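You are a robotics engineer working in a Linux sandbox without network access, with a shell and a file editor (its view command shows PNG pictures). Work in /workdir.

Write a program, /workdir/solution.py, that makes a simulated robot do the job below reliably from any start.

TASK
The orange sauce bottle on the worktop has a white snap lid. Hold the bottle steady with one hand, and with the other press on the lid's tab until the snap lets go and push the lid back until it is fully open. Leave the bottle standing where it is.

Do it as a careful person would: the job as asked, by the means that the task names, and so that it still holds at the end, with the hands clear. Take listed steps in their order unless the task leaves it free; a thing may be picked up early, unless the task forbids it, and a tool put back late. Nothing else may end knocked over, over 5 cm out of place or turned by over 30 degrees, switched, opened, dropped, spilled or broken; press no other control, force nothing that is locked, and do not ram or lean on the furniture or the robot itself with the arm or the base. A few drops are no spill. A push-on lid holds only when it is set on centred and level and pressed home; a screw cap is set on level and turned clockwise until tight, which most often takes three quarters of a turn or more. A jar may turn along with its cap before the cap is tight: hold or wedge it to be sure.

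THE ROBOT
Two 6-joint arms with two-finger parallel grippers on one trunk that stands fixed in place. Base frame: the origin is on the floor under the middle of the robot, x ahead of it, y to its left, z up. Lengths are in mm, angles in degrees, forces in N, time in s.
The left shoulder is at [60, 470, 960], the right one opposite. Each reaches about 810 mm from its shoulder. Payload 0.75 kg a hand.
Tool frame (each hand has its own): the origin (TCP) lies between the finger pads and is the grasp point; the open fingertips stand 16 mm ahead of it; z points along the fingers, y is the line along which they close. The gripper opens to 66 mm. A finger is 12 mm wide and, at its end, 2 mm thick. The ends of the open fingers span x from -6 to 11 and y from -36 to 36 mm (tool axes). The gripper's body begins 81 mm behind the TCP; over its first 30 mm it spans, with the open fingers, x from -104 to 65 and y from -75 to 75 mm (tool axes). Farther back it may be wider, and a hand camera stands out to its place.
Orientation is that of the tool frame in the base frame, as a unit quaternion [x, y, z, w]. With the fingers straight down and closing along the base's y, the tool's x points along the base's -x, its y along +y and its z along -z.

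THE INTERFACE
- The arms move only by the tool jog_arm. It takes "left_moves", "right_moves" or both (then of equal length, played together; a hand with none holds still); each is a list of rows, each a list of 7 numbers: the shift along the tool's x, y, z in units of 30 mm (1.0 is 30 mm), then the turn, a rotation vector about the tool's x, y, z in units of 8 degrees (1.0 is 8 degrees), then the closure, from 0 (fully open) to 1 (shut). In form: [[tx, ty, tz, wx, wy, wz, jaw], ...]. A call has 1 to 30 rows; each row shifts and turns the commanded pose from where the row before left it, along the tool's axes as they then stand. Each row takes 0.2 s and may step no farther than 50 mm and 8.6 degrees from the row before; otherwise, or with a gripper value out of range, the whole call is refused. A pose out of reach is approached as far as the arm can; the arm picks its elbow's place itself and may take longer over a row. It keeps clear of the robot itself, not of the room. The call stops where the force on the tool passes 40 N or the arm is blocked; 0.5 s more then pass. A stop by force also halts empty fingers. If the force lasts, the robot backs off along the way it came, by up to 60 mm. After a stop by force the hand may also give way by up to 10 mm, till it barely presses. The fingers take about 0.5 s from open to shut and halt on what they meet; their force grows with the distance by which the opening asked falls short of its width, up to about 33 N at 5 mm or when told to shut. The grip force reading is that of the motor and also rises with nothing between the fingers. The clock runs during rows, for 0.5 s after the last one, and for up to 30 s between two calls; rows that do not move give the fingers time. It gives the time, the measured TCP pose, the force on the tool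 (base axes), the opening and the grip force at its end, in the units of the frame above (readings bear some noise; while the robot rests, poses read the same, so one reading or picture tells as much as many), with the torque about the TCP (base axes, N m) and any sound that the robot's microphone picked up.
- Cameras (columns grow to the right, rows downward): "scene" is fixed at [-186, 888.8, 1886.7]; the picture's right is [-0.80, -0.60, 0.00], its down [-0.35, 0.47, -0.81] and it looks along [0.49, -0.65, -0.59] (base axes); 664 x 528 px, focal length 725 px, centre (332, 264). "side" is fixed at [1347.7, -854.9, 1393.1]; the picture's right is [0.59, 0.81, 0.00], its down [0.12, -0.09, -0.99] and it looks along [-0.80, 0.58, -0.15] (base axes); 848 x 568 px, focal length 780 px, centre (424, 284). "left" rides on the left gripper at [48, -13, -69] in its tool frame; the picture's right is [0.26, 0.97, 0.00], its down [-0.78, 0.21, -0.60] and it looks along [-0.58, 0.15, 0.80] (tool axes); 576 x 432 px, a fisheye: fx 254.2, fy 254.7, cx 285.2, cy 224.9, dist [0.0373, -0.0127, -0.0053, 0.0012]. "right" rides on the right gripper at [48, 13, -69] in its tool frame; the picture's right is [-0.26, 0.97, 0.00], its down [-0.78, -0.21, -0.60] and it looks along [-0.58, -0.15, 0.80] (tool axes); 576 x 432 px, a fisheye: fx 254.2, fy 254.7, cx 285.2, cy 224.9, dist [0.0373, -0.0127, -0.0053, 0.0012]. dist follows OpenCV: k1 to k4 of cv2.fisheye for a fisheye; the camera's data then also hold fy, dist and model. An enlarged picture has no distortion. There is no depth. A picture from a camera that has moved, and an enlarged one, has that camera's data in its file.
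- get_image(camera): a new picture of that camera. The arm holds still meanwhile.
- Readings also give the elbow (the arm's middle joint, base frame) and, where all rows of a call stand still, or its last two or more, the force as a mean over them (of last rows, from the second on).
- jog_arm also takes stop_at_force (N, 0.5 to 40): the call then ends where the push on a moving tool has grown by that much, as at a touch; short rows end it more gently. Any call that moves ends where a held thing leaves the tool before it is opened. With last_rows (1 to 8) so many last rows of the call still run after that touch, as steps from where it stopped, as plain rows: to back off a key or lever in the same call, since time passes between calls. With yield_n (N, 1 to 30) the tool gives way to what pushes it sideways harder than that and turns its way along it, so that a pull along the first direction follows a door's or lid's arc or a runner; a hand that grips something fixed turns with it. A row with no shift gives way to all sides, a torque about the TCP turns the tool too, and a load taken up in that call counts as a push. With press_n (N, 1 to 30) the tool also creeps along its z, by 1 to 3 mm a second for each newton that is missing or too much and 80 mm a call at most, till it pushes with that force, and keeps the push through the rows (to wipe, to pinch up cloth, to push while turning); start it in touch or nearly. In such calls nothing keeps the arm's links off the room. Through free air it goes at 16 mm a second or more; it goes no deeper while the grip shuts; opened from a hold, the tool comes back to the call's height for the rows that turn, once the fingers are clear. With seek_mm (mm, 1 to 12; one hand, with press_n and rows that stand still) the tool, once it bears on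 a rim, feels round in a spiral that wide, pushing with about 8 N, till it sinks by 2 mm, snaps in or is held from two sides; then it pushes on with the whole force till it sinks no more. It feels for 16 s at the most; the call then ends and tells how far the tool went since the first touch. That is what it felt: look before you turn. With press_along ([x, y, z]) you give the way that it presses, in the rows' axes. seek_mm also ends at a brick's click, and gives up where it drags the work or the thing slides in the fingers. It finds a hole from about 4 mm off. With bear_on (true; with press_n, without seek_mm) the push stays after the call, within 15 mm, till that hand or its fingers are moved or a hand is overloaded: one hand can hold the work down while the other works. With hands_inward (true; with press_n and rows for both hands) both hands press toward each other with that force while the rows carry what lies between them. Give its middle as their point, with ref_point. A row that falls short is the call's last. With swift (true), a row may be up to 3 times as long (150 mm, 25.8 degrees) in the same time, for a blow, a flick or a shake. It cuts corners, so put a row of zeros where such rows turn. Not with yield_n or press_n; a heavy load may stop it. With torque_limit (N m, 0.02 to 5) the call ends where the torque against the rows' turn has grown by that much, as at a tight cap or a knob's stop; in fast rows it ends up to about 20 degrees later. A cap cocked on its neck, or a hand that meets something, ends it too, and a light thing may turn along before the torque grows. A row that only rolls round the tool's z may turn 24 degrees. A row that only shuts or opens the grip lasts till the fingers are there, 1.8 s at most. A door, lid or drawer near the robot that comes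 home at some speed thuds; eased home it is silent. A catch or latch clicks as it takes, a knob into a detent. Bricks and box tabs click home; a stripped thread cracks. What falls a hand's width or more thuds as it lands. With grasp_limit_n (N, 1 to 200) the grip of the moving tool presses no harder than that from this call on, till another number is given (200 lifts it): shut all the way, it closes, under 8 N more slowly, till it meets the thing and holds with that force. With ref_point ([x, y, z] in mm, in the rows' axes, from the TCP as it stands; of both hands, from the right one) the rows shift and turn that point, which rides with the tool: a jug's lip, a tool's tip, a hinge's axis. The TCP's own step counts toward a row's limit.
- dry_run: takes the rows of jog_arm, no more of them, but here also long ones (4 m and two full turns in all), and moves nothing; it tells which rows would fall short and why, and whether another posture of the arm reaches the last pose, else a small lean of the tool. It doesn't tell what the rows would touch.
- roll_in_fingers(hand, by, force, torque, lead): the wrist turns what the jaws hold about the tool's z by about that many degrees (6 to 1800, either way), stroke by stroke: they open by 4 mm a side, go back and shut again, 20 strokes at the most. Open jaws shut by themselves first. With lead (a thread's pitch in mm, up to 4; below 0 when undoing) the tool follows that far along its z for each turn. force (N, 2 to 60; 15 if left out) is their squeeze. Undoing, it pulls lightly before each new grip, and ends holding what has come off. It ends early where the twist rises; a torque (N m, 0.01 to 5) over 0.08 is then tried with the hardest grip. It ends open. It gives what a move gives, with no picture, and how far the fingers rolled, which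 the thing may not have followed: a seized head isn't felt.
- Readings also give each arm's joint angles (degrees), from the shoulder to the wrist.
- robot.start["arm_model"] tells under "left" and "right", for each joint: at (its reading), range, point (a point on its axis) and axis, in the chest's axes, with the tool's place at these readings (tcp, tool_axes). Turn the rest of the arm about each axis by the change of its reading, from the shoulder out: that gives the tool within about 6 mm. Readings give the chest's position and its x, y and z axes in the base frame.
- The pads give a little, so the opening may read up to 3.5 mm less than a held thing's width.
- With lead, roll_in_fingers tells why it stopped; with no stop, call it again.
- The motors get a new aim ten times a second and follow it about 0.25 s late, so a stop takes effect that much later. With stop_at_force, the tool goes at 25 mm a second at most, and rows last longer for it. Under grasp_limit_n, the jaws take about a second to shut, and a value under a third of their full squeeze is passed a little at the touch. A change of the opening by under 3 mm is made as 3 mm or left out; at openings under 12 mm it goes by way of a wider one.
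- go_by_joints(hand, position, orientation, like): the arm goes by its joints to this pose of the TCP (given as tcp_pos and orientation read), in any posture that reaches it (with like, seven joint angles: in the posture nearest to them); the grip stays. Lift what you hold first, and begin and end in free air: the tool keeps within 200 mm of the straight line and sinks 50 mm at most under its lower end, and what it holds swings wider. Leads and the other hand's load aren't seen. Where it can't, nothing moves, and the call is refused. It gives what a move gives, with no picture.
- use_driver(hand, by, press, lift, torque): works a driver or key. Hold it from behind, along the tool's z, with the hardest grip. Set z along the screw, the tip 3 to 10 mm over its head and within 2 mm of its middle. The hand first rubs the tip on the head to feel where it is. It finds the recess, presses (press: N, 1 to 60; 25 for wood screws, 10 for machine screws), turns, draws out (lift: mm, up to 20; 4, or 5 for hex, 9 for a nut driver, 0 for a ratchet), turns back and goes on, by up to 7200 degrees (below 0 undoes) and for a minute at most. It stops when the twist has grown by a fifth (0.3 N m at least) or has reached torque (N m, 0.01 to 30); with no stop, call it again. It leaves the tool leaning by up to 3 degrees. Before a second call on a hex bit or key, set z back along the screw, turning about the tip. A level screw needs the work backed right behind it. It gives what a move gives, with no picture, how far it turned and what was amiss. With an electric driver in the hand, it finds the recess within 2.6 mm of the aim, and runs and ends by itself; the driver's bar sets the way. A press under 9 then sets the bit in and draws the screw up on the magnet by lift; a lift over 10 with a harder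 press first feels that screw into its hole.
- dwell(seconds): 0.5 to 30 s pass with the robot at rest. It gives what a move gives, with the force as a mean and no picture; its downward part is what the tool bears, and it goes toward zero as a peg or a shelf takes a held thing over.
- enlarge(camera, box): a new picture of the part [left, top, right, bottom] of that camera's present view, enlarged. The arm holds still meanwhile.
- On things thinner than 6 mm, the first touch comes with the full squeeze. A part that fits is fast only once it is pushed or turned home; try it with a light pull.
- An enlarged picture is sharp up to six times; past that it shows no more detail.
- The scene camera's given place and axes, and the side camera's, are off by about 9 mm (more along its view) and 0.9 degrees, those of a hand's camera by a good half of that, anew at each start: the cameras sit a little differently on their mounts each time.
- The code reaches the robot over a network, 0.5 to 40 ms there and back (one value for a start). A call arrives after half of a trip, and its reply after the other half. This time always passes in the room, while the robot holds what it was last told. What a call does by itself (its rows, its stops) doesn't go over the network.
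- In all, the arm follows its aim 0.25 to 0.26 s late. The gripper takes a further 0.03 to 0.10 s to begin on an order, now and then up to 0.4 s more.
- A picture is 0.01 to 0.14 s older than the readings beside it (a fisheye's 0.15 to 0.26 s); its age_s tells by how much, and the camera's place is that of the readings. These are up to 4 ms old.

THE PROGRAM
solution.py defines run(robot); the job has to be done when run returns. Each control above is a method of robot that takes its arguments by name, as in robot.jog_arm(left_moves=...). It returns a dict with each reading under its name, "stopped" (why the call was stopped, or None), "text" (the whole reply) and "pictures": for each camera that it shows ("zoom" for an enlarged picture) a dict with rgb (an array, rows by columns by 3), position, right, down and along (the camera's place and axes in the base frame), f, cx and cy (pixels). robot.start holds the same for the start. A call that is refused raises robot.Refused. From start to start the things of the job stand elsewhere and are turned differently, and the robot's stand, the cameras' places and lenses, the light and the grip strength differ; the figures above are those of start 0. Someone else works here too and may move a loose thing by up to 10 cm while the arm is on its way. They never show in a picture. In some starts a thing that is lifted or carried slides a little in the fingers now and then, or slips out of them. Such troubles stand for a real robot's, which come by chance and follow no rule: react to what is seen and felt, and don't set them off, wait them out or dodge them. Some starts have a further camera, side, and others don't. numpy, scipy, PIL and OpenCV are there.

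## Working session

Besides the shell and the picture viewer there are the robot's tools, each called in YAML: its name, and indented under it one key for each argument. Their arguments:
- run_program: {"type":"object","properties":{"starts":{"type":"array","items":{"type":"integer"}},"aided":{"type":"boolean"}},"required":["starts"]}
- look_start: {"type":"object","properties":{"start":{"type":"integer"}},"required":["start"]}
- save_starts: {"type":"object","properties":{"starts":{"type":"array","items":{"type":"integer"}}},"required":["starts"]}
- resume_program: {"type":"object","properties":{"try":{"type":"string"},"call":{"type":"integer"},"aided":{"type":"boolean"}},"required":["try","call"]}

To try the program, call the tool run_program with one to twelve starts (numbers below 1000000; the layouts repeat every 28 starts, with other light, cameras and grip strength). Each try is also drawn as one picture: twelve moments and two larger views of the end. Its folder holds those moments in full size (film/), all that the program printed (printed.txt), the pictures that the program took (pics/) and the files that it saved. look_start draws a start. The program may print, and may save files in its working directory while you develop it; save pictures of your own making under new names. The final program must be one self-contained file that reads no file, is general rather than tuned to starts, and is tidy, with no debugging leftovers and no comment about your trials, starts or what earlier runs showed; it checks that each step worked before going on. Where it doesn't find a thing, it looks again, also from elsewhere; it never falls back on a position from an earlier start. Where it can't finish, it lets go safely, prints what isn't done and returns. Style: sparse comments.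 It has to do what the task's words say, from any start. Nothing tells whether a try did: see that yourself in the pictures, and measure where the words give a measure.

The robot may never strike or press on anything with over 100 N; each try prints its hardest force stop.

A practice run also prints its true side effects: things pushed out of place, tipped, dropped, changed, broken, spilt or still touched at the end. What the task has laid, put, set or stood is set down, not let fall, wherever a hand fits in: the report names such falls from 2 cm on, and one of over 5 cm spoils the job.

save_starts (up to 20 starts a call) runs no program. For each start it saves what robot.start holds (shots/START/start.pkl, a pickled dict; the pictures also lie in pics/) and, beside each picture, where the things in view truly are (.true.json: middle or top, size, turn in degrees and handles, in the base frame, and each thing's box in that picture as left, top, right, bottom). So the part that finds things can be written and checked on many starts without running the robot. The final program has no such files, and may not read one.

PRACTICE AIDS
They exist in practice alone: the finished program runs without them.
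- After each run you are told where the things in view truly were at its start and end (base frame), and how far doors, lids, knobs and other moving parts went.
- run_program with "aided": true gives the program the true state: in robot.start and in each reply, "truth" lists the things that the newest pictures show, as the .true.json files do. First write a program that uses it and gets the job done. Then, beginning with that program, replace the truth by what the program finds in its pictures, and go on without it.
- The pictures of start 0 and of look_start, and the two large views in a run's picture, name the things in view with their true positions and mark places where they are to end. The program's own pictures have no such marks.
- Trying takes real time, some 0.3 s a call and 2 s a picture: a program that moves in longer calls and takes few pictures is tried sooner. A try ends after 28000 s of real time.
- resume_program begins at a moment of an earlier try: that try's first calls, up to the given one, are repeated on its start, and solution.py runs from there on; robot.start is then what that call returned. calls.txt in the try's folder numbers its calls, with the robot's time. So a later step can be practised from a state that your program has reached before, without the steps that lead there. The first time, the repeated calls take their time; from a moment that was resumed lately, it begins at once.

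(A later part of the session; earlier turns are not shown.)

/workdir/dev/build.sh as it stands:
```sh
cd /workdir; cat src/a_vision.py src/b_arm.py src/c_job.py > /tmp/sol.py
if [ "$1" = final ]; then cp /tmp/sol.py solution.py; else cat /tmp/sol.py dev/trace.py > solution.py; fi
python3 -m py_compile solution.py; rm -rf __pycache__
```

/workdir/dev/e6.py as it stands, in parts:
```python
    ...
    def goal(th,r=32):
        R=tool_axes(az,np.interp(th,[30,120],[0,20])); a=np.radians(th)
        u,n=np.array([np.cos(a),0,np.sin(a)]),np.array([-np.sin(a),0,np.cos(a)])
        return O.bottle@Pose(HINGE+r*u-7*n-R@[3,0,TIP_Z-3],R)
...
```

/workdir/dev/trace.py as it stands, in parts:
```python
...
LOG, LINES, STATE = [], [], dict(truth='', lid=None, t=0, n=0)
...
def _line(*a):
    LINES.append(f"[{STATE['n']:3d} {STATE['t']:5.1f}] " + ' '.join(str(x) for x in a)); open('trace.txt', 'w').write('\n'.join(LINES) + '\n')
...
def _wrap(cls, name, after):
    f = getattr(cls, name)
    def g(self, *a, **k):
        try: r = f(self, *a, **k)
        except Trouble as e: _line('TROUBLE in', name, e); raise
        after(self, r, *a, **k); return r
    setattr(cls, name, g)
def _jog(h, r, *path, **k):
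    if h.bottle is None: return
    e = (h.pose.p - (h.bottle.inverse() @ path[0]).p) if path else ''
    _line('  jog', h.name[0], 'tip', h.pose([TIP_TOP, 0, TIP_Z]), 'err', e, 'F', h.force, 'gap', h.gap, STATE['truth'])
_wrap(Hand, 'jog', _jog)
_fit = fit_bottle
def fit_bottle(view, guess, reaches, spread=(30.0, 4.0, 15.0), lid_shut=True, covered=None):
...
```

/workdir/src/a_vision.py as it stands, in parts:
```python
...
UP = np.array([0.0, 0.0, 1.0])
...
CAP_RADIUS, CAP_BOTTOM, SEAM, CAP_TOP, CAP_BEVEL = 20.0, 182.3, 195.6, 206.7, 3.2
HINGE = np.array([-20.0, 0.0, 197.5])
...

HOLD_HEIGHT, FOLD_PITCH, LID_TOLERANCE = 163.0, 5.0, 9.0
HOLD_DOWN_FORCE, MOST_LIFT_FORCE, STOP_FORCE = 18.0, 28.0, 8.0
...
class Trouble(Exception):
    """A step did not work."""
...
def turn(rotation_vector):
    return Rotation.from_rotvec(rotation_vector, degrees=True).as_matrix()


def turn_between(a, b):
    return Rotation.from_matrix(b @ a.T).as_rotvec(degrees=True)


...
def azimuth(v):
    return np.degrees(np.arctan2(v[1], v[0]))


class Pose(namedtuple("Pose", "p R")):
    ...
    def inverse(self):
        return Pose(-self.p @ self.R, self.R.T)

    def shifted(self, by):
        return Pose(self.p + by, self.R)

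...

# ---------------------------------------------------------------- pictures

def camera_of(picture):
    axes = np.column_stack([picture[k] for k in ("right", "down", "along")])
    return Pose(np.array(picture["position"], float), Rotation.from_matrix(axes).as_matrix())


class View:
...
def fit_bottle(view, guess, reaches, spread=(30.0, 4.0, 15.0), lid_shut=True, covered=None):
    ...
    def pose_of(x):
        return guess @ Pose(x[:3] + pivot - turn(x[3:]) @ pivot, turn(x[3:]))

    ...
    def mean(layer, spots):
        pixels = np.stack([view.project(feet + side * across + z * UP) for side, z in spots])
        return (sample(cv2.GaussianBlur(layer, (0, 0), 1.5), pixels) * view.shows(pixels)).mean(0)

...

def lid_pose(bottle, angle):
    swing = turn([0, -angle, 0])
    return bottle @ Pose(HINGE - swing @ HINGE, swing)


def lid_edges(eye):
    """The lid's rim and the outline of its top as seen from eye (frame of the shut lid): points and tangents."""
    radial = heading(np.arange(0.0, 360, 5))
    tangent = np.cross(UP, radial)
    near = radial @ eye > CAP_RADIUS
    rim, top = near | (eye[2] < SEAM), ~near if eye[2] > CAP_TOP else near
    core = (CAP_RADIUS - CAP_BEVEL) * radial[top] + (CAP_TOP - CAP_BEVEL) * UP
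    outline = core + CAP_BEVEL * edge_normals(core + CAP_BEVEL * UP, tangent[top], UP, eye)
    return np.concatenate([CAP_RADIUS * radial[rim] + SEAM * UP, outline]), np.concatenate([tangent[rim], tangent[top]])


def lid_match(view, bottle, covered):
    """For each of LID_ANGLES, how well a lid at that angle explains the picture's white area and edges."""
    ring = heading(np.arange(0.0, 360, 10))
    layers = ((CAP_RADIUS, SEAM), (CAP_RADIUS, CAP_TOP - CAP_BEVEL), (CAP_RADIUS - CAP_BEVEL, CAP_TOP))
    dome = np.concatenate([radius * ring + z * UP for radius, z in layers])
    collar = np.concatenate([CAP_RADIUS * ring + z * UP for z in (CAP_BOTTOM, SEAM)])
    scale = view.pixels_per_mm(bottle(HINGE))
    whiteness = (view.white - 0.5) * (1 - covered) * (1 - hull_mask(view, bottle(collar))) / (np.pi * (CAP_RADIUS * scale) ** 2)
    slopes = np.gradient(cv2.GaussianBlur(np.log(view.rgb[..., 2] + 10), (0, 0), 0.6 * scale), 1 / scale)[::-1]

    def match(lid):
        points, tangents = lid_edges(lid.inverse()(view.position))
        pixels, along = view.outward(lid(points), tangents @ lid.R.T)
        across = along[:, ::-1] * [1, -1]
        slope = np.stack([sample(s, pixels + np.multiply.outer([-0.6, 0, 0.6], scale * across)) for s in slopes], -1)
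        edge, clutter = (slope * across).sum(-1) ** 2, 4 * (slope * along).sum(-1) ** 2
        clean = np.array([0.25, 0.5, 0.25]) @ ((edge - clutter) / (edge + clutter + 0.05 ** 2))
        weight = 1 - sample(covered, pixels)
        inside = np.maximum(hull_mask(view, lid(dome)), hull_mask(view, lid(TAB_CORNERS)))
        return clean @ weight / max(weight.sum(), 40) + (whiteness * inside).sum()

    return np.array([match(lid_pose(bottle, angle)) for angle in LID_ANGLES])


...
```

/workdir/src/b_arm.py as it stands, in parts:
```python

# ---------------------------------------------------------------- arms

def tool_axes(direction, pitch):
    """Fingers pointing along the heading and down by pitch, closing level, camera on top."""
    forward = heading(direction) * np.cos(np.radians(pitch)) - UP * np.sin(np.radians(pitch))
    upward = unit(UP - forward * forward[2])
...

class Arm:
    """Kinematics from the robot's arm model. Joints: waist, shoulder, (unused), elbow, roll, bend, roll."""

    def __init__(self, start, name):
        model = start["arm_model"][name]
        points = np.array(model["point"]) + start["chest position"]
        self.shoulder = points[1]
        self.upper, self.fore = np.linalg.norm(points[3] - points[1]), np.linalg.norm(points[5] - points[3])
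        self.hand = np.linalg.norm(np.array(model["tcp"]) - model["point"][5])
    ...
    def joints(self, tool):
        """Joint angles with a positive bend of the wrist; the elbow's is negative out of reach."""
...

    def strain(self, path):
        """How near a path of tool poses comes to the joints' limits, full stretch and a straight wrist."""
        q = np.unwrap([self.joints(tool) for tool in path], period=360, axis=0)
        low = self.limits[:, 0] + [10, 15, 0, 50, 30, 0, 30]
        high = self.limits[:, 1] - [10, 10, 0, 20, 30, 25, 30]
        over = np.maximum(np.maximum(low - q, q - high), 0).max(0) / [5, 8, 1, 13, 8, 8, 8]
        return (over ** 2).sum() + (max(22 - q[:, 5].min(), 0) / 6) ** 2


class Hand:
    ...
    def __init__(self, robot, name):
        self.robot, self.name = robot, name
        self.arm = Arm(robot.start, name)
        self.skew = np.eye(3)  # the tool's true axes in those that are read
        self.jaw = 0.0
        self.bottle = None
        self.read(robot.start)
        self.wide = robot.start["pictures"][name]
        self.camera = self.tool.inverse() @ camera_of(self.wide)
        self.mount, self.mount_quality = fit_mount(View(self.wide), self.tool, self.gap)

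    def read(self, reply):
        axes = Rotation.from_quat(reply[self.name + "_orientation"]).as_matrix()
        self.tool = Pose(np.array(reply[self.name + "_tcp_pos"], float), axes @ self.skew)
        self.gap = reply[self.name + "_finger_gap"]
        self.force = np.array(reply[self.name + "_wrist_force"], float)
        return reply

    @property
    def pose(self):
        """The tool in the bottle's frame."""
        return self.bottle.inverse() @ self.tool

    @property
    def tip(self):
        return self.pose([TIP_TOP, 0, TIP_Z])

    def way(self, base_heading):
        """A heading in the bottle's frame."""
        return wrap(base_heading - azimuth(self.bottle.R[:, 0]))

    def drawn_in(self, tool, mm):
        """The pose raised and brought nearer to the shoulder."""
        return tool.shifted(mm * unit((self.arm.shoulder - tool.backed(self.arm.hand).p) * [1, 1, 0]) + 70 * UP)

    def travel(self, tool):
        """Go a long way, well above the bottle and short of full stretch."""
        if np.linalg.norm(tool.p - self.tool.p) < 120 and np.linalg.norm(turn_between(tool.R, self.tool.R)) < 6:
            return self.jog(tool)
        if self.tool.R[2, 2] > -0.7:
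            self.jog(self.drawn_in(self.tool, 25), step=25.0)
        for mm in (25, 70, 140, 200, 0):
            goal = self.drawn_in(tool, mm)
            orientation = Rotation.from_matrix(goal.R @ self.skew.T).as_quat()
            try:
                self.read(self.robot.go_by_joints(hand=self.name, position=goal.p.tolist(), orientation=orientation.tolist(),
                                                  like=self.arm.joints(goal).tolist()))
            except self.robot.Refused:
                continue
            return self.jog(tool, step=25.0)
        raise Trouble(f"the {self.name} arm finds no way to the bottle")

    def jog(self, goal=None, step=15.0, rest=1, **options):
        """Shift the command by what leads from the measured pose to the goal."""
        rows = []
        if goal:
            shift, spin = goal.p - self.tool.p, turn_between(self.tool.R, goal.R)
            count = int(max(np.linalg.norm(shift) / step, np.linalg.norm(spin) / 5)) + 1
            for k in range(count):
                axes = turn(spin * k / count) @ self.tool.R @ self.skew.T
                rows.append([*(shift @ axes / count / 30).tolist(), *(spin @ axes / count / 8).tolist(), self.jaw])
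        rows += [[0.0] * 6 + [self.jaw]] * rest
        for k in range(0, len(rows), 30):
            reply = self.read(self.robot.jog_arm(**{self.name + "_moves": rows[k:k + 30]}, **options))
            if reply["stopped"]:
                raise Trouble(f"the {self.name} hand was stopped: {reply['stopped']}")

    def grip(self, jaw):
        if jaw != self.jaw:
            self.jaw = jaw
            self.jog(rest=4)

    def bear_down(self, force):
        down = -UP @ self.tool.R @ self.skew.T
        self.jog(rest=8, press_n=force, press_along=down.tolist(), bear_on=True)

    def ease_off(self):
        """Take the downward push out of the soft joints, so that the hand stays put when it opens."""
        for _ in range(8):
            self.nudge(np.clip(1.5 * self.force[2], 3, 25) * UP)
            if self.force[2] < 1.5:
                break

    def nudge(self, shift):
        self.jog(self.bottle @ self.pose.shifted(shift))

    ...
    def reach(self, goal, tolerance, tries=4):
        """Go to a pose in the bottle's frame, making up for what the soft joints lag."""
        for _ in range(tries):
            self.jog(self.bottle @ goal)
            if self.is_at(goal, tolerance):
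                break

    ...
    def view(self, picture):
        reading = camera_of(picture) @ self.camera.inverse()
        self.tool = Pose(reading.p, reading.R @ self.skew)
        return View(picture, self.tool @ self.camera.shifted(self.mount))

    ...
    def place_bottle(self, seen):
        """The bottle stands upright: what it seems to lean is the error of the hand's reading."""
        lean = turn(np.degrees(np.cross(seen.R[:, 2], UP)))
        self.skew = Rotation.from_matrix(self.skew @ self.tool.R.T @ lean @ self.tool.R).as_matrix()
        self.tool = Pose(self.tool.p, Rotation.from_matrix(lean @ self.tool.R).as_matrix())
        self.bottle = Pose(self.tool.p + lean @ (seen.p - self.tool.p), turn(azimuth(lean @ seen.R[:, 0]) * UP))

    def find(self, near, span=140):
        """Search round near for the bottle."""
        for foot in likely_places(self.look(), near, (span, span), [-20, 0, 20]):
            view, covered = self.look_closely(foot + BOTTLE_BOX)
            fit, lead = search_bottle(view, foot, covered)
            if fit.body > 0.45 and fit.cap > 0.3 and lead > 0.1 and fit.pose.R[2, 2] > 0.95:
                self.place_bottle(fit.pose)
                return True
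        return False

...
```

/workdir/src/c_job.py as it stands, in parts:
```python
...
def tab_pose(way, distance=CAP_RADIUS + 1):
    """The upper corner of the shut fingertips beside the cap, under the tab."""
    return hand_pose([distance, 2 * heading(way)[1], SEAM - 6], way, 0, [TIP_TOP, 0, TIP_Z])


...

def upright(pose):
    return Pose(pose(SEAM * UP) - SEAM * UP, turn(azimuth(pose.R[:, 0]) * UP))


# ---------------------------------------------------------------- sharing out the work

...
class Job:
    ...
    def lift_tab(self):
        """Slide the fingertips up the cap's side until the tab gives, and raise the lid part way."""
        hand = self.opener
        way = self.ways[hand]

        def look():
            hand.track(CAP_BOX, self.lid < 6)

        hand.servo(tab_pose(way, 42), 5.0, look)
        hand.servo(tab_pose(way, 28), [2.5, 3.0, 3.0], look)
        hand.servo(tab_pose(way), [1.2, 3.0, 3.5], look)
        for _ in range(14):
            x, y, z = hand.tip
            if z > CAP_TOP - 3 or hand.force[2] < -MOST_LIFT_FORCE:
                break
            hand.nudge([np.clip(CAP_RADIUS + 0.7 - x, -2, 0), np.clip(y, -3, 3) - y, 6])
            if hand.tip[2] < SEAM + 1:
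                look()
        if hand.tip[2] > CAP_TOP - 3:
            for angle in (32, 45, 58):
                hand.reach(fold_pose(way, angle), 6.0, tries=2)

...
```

View /tmp/p.png

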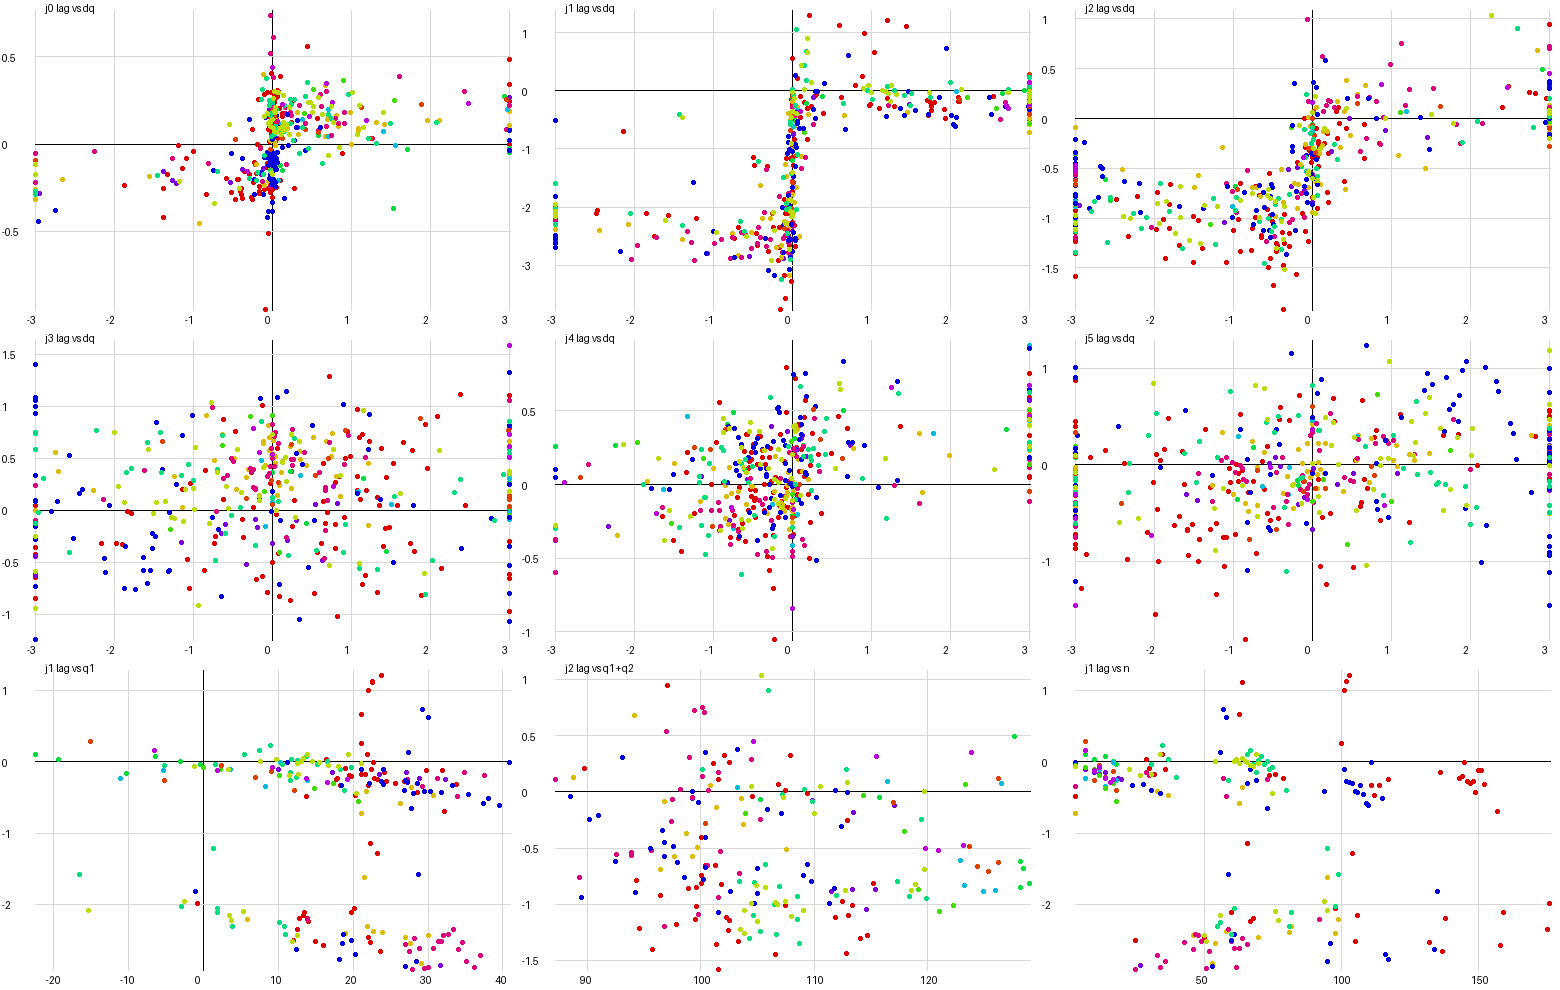

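```bash
cd /workdir && cp -r src src_v1 && python3 - <<'EOF'
p='src/a_vision.py'; s=open(p).read()
s=s.replace("HOLD_HEIGHT, FOLD_PITCH","# Degrees by which waist, shoulder and elbow trail their command when they turn backward and forward.\nPLAY = np.array([[-0.15, -2.25, -0.8], [0.12, -0.35, -0.05]])\n\nHOLD_HEIGHT, FOLD_PITCH",1)
s=s.replace('''# ---------------------------------------------------------------- pictures
''','''def swing(point, rotation_vector):
    """The motion that turns about an axis through point."""
    rotation = turn(rotation_vector)
    return Pose(point - rotation @ point, rotation)


# ---------------------------------------------------------------- pictures
''')
s=s.replace("        return guess @ Pose(x[:3] + pivot - turn(x[3:]) @ pivot, turn(x[3:]))","        return guess @ swing(pivot, x[3:]).shifted(x[:3])")
a=s.index("def lid_pose"); b=s.index("def lid_edges")
s=s[:a]+s[b:]
s=s.replace("match(lid_pose(bottle, angle))","match(bottle @ swing(HINGE, [0, -angle, 0]))")
open(p,'w').write(s)

p='src/b_arm.py'; s=open(p).read()
s=s.replace('''    def strain(self, path):''','''    def moves(self, start, end):
        """The turns of waist, shoulder and elbow between two tool poses."""
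        return (self.joints(end) - self.joints(start))[[0, 1, 3]]

    def command(self, tool, lag):
        """The command that holds the tool in this pose while waist, shoulder and elbow trail by lag."""
        waist, shoulder = self.joints(tool)[:2]
        plane = turn(self.sense * waist * UP)
        elbow = self.shoulder + plane @ turn([0, shoulder + self.crook, 0]) @ UP * self.upper
        tool = swing(self.shoulder, lag[1] * plane[:, 1]) @ swing(elbow, lag[2] * plane[:, 1]) @ tool
        return swing(self.shoulder, lag[0] * self.sense * UP) @ tool

    def strain(self, path):''')
s=s.replace('''        self.jaw = 0.0
''','''        self.lag = PLAY.mean(0)
        self.jaw = 0.0
''',1)
s=s.replace('''        axes = Rotation.from_quat(reply[self.name + "_orientation"]).as_matrix()
        self.tool = Pose(np.array(reply[self.name + "_tcp_pos"], float), axes @ self.skew)
''','''        axes = Rotation.from_quat(reply[self.name + "_orientation"]).as_matrix()
        self.reading = Pose(np.array(reply[self.name + "_tcp_pos"], float), axes)
''')
s=s.replace('''    @property
    def pose(self):''','''    @property
    def tool(self):
        return Pose(self.reading.p, self.reading.R @ self.skew)

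    @property
    def pose(self):''')
s=s.replace('''            goal = self.drawn_in(tool, mm)
            orientation = Rotation.from_matrix(goal.R @ self.skew.T).as_quat()
''','''            goal = self.drawn_in(Pose(tool.p, tool.R @ self.skew.T), mm)
            orientation = Rotation.from_matrix(goal.R).as_quat()
''')
s=s.replace('''                continue
            return self.jog(tool, step=25.0)
''','''                continue
            self.lag = np.clip(self.arm.moves(self.reading, goal), *PLAY)
            return self.jog(tool, step=25.0)
''')
a=s.index("    def jog(self"); b=s.index("    def grip(self")
s=s[:a]+'''    def send(self, rows, **options):
        for k in range(0, len(rows), 30):
            moves = [[*row, self.jaw] for row in rows[k:k + 30]]
            reply = self.read(self.robot.jog_arm(**{self.name + "_moves": moves}, **options))
            if reply["stopped"]:
                raise Trouble(f"the {self.name} hand was stopped: {reply['stopped']}")

    def jog(self, goal, step=15.0):
        """Go straight to the goal; the first row takes up the play of the joints that change direction."""
        start, shift, spin = self.reading, goal.p - self.tool.p, turn_between(self.tool.R, goal.R)
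        count = int(max(np.linalg.norm(shift) / step, np.linalg.norm(spin) / 5)) + 1
        path = [Pose(start.p + part * shift, turn(part * spin) @ start.R) for part in np.linspace(0, 1, count + 1)]
        lag = np.clip(self.lag + 12 * self.arm.moves(start, path[-1]), *PLAY)
        commands = [self.arm.command(start, self.lag)] + [self.arm.command(pose, lag) for pose in path]
        steps = [a.inverse() @ b for a, b in zip(commands, commands[1:])]
        self.send([np.r_[s.p / 30, turn_between(np.eye(3), s.R) / 8].tolist() for s in steps] + [STILL])
        self.lag = np.clip(lag + self.arm.moves(self.reading, path[-1]), *PLAY)

'''+s[b:]
s=s.replace("            self.jog(rest=4)","            self.send([STILL] * 4)")
s=s.replace('''        down = -UP @ self.tool.R @ self.skew.T
        self.jog(rest=8, press_n=force, press_along=down.tolist(), bear_on=True)
''','''        self.send([STILL] * 8, press_n=force, press_along=(-UP @ self.reading.R).tolist(), bear_on=True)
''')
s=s.replace('''        for _ in range(8):
            self.nudge(np.clip(1.5 * self.force[2], 3, 25) * UP)
            if self.force[2] < 1.5:
                break
''','''        for _ in range(8):
            self.send([[*(np.clip(1.5 * self.force[2], 3, 25) / 30 * UP @ self.reading.R).tolist(), 0.0, 0.0, 0.0], STILL])
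            if self.force[2] < 1.5:
                break
        self.lag = PLAY.mean(0)
''')
s=s.replace('''        reading = camera_of(picture) @ self.camera.inverse()
        self.tool = Pose(reading.p, reading.R @ self.skew)
''','''        self.reading = camera_of(picture) @ self.camera.inverse()
''')
a=s.index("        lean = turn(np.degrees(np.cross(seen.R"); b=s.index("    def find(self")
s=s[:a]+'''        righting = swing(self.reading.p, np.degrees(np.cross(seen.R[:, 2], UP)))
        self.skew = Rotation.from_matrix(self.reading.R.T @ righting.R @ self.tool.R).as_matrix()
        self.bottle = upright(righting @ seen)

'''+s[b:]
s=s.replace('''class Arm:''','''def upright(pose):
    return Pose(pose(SEAM * UP) - SEAM * UP, turn(azimuth(pose.R[:, 0]) * UP))


class Arm:''')
s=s.replace("# ---------------------------------------------------------------- arms\n","# ---------------------------------------------------------------- arms\n\nSTILL = [0.0] * 6\n\n")
open(p,'w').write(s)

p='src/c_job.py'; s=open(p).read()
a=s.index("def upright"); b=s.index("# ---------------------------------------------------------------- sharing")
s=s[:a]+s[b:]
s=s.replace('''        if hand.tip[2] > CAP_TOP - 3:
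            for angle in (32, 45, 58):
''','''        if hand.tip[2] > CAP_TOP + 9:  # the hand sprang up as the snap let go: get under the lid again
            hand.nudge([6, 0, 0])
            hand.reach(tab_pose(way, 24).shifted(20 * UP), 3.0, tries=2)
        if hand.tip[2] > CAP_TOP - 3:
            for angle in (30, 44, 58):
''')
open(p,'w').write(s)

p='dev/trace.py'; s=open(p).read()
s=s.replace("_wrap(Hand, 'jog', _jog)","_wrap(Hand, 'jog', _jog)\nfor _m in ('grip', 'bear_down', 'ease_off'): _wrap(Hand, _m, lambda h, r, *a, _m=_m: _line('  ' + _m, h.name[0], 'tip', h.tip if h.bottle else '', 'F', h.force, 'gap', h.gap, STATE['truth']))")
s=s.replace("'F', h.force, 'gap', h.gap, STATE['truth'])\n_wrap(Hand, 'jog'","'F', h.force, 'lag', h.lag, STATE['truth'])\n_wrap(Hand, 'jog'")
open(p,'w').write(s)
EOF
sh dev/build.sh; sed -n '/^class Hand/,$p' src/b_arm.py | head -120
```

```text
class Hand:
    """One hand and its camera. bottle is the bottle's pose as this hand's own readings place it."""

    def __init__(self, robot, name):
        self.robot, self.name = robot, name
        self.arm = Arm(robot.start, name)
        self.skew = np.eye(3)  # the tool's true axes in those that are read
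        self.lag = PLAY.mean(0)
        self.jaw = 0.0
        self.bottle = None
        self.read(robot.start)
        self.wide = robot.start["pictures"][name]
        self.camera = self.tool.inverse() @ camera_of(self.wide)
        self.mount, self.mount_quality = fit_mount(View(self.wide), self.tool, self.gap)

    def read(self, reply):
        axes = Rotation.from_quat(reply[self.name + "_orientation"]).as_matrix()
        self.reading = Pose(np.array(reply[self.name + "_tcp_pos"], float), axes)
        self.gap = reply[self.name + "_finger_gap"]
        self.force = np.array(reply[self.name + "_wrist_force"], float)
        return reply

    @property
    def tool(self):
        return Pose(self.reading.p, self.reading.R @ self.skew)

    @property
    def pose(self):
        """The tool in the bottle's frame."""
        return self.bottle.inverse() @ self.tool

    @property
    def tip(self):
        return self.pose([TIP_TOP, 0, TIP_Z])

    def way(self, base_heading):
        """A heading in the bottle's frame."""
        return wrap(base_heading - azimuth(self.bottle.R[:, 0]))

    def drawn_in(self, tool, mm):
        """The pose raised and brought nearer to the shoulder."""
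        return tool.shifted(mm * unit((self.arm.shoulder - tool.backed(self.arm.hand).p) * [1, 1, 0]) + 70 * UP)

    def travel(self, tool):
        """Go a long way, well above the bottle and short of full stretch."""
        if np.linalg.norm(tool.p - self.tool.p) < 120 and np.linalg.norm(turn_between(tool.R, self.tool.R)) < 6:
            return self.jog(tool)
        if self.tool.R[2, 2] > -0.7:
            self.jog(self.drawn_in(self.tool, 25), step=25.0)
        for mm in (25, 70, 140, 200, 0):
            goal = self.drawn_in(Pose(tool.p, tool.R @ self.skew.T), mm)
            orientation = Rotation.from_matrix(goal.R).as_quat()
            try:
                self.read(self.robot.go_by_joints(hand=self.name, position=goal.p.tolist(), orientation=orientation.tolist(),
                                                  like=self.arm.joints(goal).tolist()))
            except self.robot.Refused:
                continue
            self.lag = np.clip(self.arm.moves(self.reading, goal), *PLAY)
            return self.jog(tool, step=25.0)
        raise Trouble(f"the {self.name} arm finds no way to the bottle")

    def send(self, rows, **options):
        for k in range(0, len(rows), 30):
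            moves = [[*row, self.jaw] for row in rows[k:k + 30]]
            reply = self.read(self.robot.jog_arm(**{self.name + "_moves": moves}, **options))
            if reply["stopped"]:
                raise Trouble(f"the {self.name} hand was stopped: {reply['stopped']}")

    def jog(self, goal, step=15.0):
        """Go straight to the goal; the first row takes up the play of the joints that change direction."""
        start, shift, spin = self.reading, goal.p - self.tool.p, turn_between(self.tool.R, goal.R)
        count = int(max(np.linalg.norm(shift) / step, np.linalg.norm(spin) / 5)) + 1
        path = [Pose(start.p + part * shift, turn(part * spin) @ start.R) for part in np.linspace(0, 1, count + 1)]
        lag = np.clip(self.lag + 12 * self.arm.moves(start, path[-1]), *PLAY)
        commands = [self.arm.command(start, self.lag)] + [self.arm.command(pose, lag) for pose in path]
        steps = [a.inverse() @ b for a, b in zip(commands, commands[1:])]
        self.send([np.r_[s.p / 30, turn_between(np.eye(3), s.R) / 8].tolist() for s in steps] + [STILL])
        self.lag = np.clip(lag + self.arm.moves(self.reading, path[-1]), *PLAY)

    def grip(self, jaw):
        if jaw != self.jaw:
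            self.jaw = jaw
            self.send([STILL] * 4)

    def bear_down(self, force):
        self.send([STILL] * 8, press_n=force, press_along=(-UP @ self.reading.R).tolist(), bear_on=True)

    def ease_off(self):
        """Take the downward push out of the soft joints, so that the hand stays put when it opens."""
        for _ in range(8):
            self.send([[*(np.clip(1.5 * self.force[2], 3, 25) / 30 * UP @ self.reading.R).tolist(), 0.0, 0.0, 0.0], STILL])
            if self.force[2] < 1.5:
                break
        self.lag = PLAY.mean(0)

    def nudge(self, shift):
        self.jog(self.bottle @ self.pose.shifted(shift))

    def is_at(self, goal, tolerance):
        return (np.abs(self.pose.p - goal.p) < tolerance).all()

    def reach(self, goal, tolerance, tries=4):
        """Go to a pose in the bottle's frame, making up for what the soft joints lag."""
        for _ in range(tries):
            self.jog(self.bottle @ goal)
            if self.is_at(goal, tolerance):
                break

    def servo(self, goal, tolerance, look):
        """Go to a pose in the bottle's frame and confirm it by look(), which renews the bottle's pose."""
        for _ in range(4):
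            self.reach(goal, tolerance)
            look()
            if self.is_at(goal, 1.3 * np.asarray(tolerance)):
                return
        if not self.is_at(goal, 2.5 * np.asarray(tolerance)):
            raise Trouble(f"the {self.name} hand does not get to its place")

    def view(self, picture):
        self.reading = camera_of(picture) @ self.camera.inverse()
```

run_program:
  starts: [1,4,9,15,19,2]
  aided: true

```text
start 1: the program ran to its end; ended at 94 s after 84 calls; force stops 0; side effects: none; picture: runs/017_start1/film.png
truly, at the start (base frame, mm): burger sauce bottle middle [529.0, -64.0, 1012.0], turned -163.0 degrees; burger sauce bottle flip lid middle [529.0, -64.0, 1114.0], turned to -0.0 degrees (shut 0.0, open 150.0)
truly, at the end (base frame, mm): burger sauce bottle middle [530.0, -63.0, 1012.0], turned -162.0 degrees; burger sauce bottle flip lid middle [542.0, -101.0, 1118.0], turned to 150.0 degrees (shut 0.0, open 150.0)
truly, parts that move: burger sauce bottle flip lid turns from 0 (shut) to 150 (open) degrees: -0 at the start, -0 to 150 on the way, 150 at the end; casserole drawer slides from 0 (shut) to 456 (open) mm: 0 at the start, 0 to 0 on the way, 0 at the end
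left psi 8 hold -54; 0/-0.0 50/50.9 150/150.0 148/150.0 The bottle stands and its lid is fully open (seen at 148 degrees).

start 4: the program ran to its end; ended at 99 s after 92 calls; force stops 0; side effects: none; picture: runs/017_start4/film.png
truly, at the start (base frame, mm): burger sauce bottle middle [531.0, -18.0, 1012.0], turned 175.0 degrees; burger sauce bottle flip lid middle [531.0, -18.0, 1114.0], turned to -0.0 degrees (shut 0.0, open 150.0)
truly, at the end (base frame, mm): burger sauce bottle middle [532.0, -19.0, 1012.0], turned 175.0 degrees; burger sauce bottle flip lid middle [529.0, -59.0, 1118.0], turned to 150.0 degrees (shut 0.0, open 150.0)
truly, parts that move: burger sauce bottle flip lid turns from 0 (shut) to 150 (open) degrees: -0 at the start, -0 to 150 on the way, 150 at the end
left psi 16 hold -50; 0/-0.0 60/61.2 150/150.0 150/150.0 The bottle stands and its lid is fully open (seen at 150 degrees).

start 9: the program ran to its end; ended at 89 s after 79 calls; force stops 0; side effects: none; picture: runs/017_start9/film.png
truly, at the start (base frame, mm): burger sauce bottle middle [388.0, -132.0, 1012.0], turned -102.0 degrees; burger sauce bottle flip lid middle [388.0, -132.0, 1114.0], turned to -0.0 degrees (shut 0.0, open 150.0)
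truly, at the end (base frame, mm): burger sauce bottle middle [389.0, -131.0, 1012.0], turned -103.0 degrees; burger sauce bottle flip lid middle [428.0, -139.0, 1118.0], turned to 150.0 degrees (shut 0.0, open 150.0)
truly, parts that move: burger sauce bottle flip lid turns from 0 (shut) to 150 (open) degrees: -0 at the start, -0 to 150 on the way, 150 at the end; casserole drawer slides from 0 (shut) to 456 (open) mm: 0 at the start, 0 to 0 on the way, 0 at the end
left psi -29 hold -95; 0/-0.0 58/58.6 148/150.0 148/150.0 The bottle stands and its lid is fully open (seen at 148 degrees).

start 15: the program ran to its end; ended at 141 s after 142 calls; force stops 0; side effects: none; picture: runs/017_start15/film.png
truly, at the start (base frame, mm): burger sauce bottle middle [383.0, -120.0, 1012.0], turned -137.0 degrees; burger sauce bottle flip lid middle [383.0, -120.0, 1114.0], turned to -0.0 degrees (shut 0.0, open 150.0)
truly, at the end (base frame, mm): burger sauce bottle middle [381.0, -121.0, 1012.0], turned -134.0 degrees; burger sauce bottle flip lid middle [410.0, -149.0, 1118.0], turned to 150.0 degrees (shut 0.0, open 150.0)
truly, parts that move: burger sauce bottle flip lid turns from 0 (shut) to 150 (open) degrees: -0 at the start, -0 to 150 on the way, 150 at the end; casserole drawer slides from 0 (shut) to 456 (open) mm: 0 at the start, 0 to 0 on the way, 0 at the end
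left psi 2 hold -68; 4/-0.0 2/-0.0 10/9.4 56/55.1 150/150.0 148/150.0 The bottle stands and its lid is fully open (seen at 148 degrees).

start 19: the program ran to its end; ended at 101 s after 92 calls; force stops 0; side effects: none; picture: runs/017_start19/film.png
truly, at the start (base frame, mm): burger sauce bottle middle [524.0, 63.0, 1012.0], turned -46.0 degrees; burger sauce bottle flip lid middle [524.0, 63.0, 1114.0], turned to -0.0 degrees (shut 0.0, open 150.0)
truly, at the end (base frame, mm): burger sauce bottle middle [523.0, 64.0, 1012.0], turned -46.0 degrees; burger sauce bottle flip lid middle [551.0, 92.0, 1118.0], turned to 150.0 degrees (shut 0.0, open 150.0)
truly, parts that move: burger sauce bottle flip lid turns from 0 (shut) to 150 (open) degrees: -0 at the start, -0 to 150 on the way, 150 at the end; casserole drawer slides from 0 (shut) to 456 (open) mm: 0 at the start, 0 to 0 on the way, 0 at the end
right psi 21 hold 84; 2/-0.0 46/45.8 148/150.0 150/150.0 The bottle stands and its lid is fully open (seen at 150 degrees).

start 2: the program ran to its end; ended at 109 s after 97 calls; force stops 0; side effects: none; picture: runs/017_start2/film.png
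truly, at the start (base frame, mm): burger sauce bottle middle [494.0, -146.0, 1012.0], turned 100.0 degrees; burger sauce bottle flip lid middle [494.0, -146.0, 1114.0], turned to -0.0 degrees (shut 0.0, open 150.0)
truly, at the end (base frame, mm): burger sauce bottle middle [493.0, -148.0, 1012.0], turned 101.0 degrees; burger sauce bottle flip lid middle [455.0, -155.0, 1118.0], turned to 150.0 degrees (shut 0.0, open 150.0)
truly, parts that move: burger sauce bottle flip lid turns from 0 (shut) to 150 (open) degrees: -0 at the start, -0 to 150 on the way, 150 at the end; casserole drawer slides from 0 (shut) to 456 (open) mm: 0 at the start, 0 to 0 on the way, 0 at the end
right psi -81 hold -50; 0/-0.0 68/68.0 146/150.0 148/150.0 The bottle stands and its lid is fully open (seen at 148 degrees).
```

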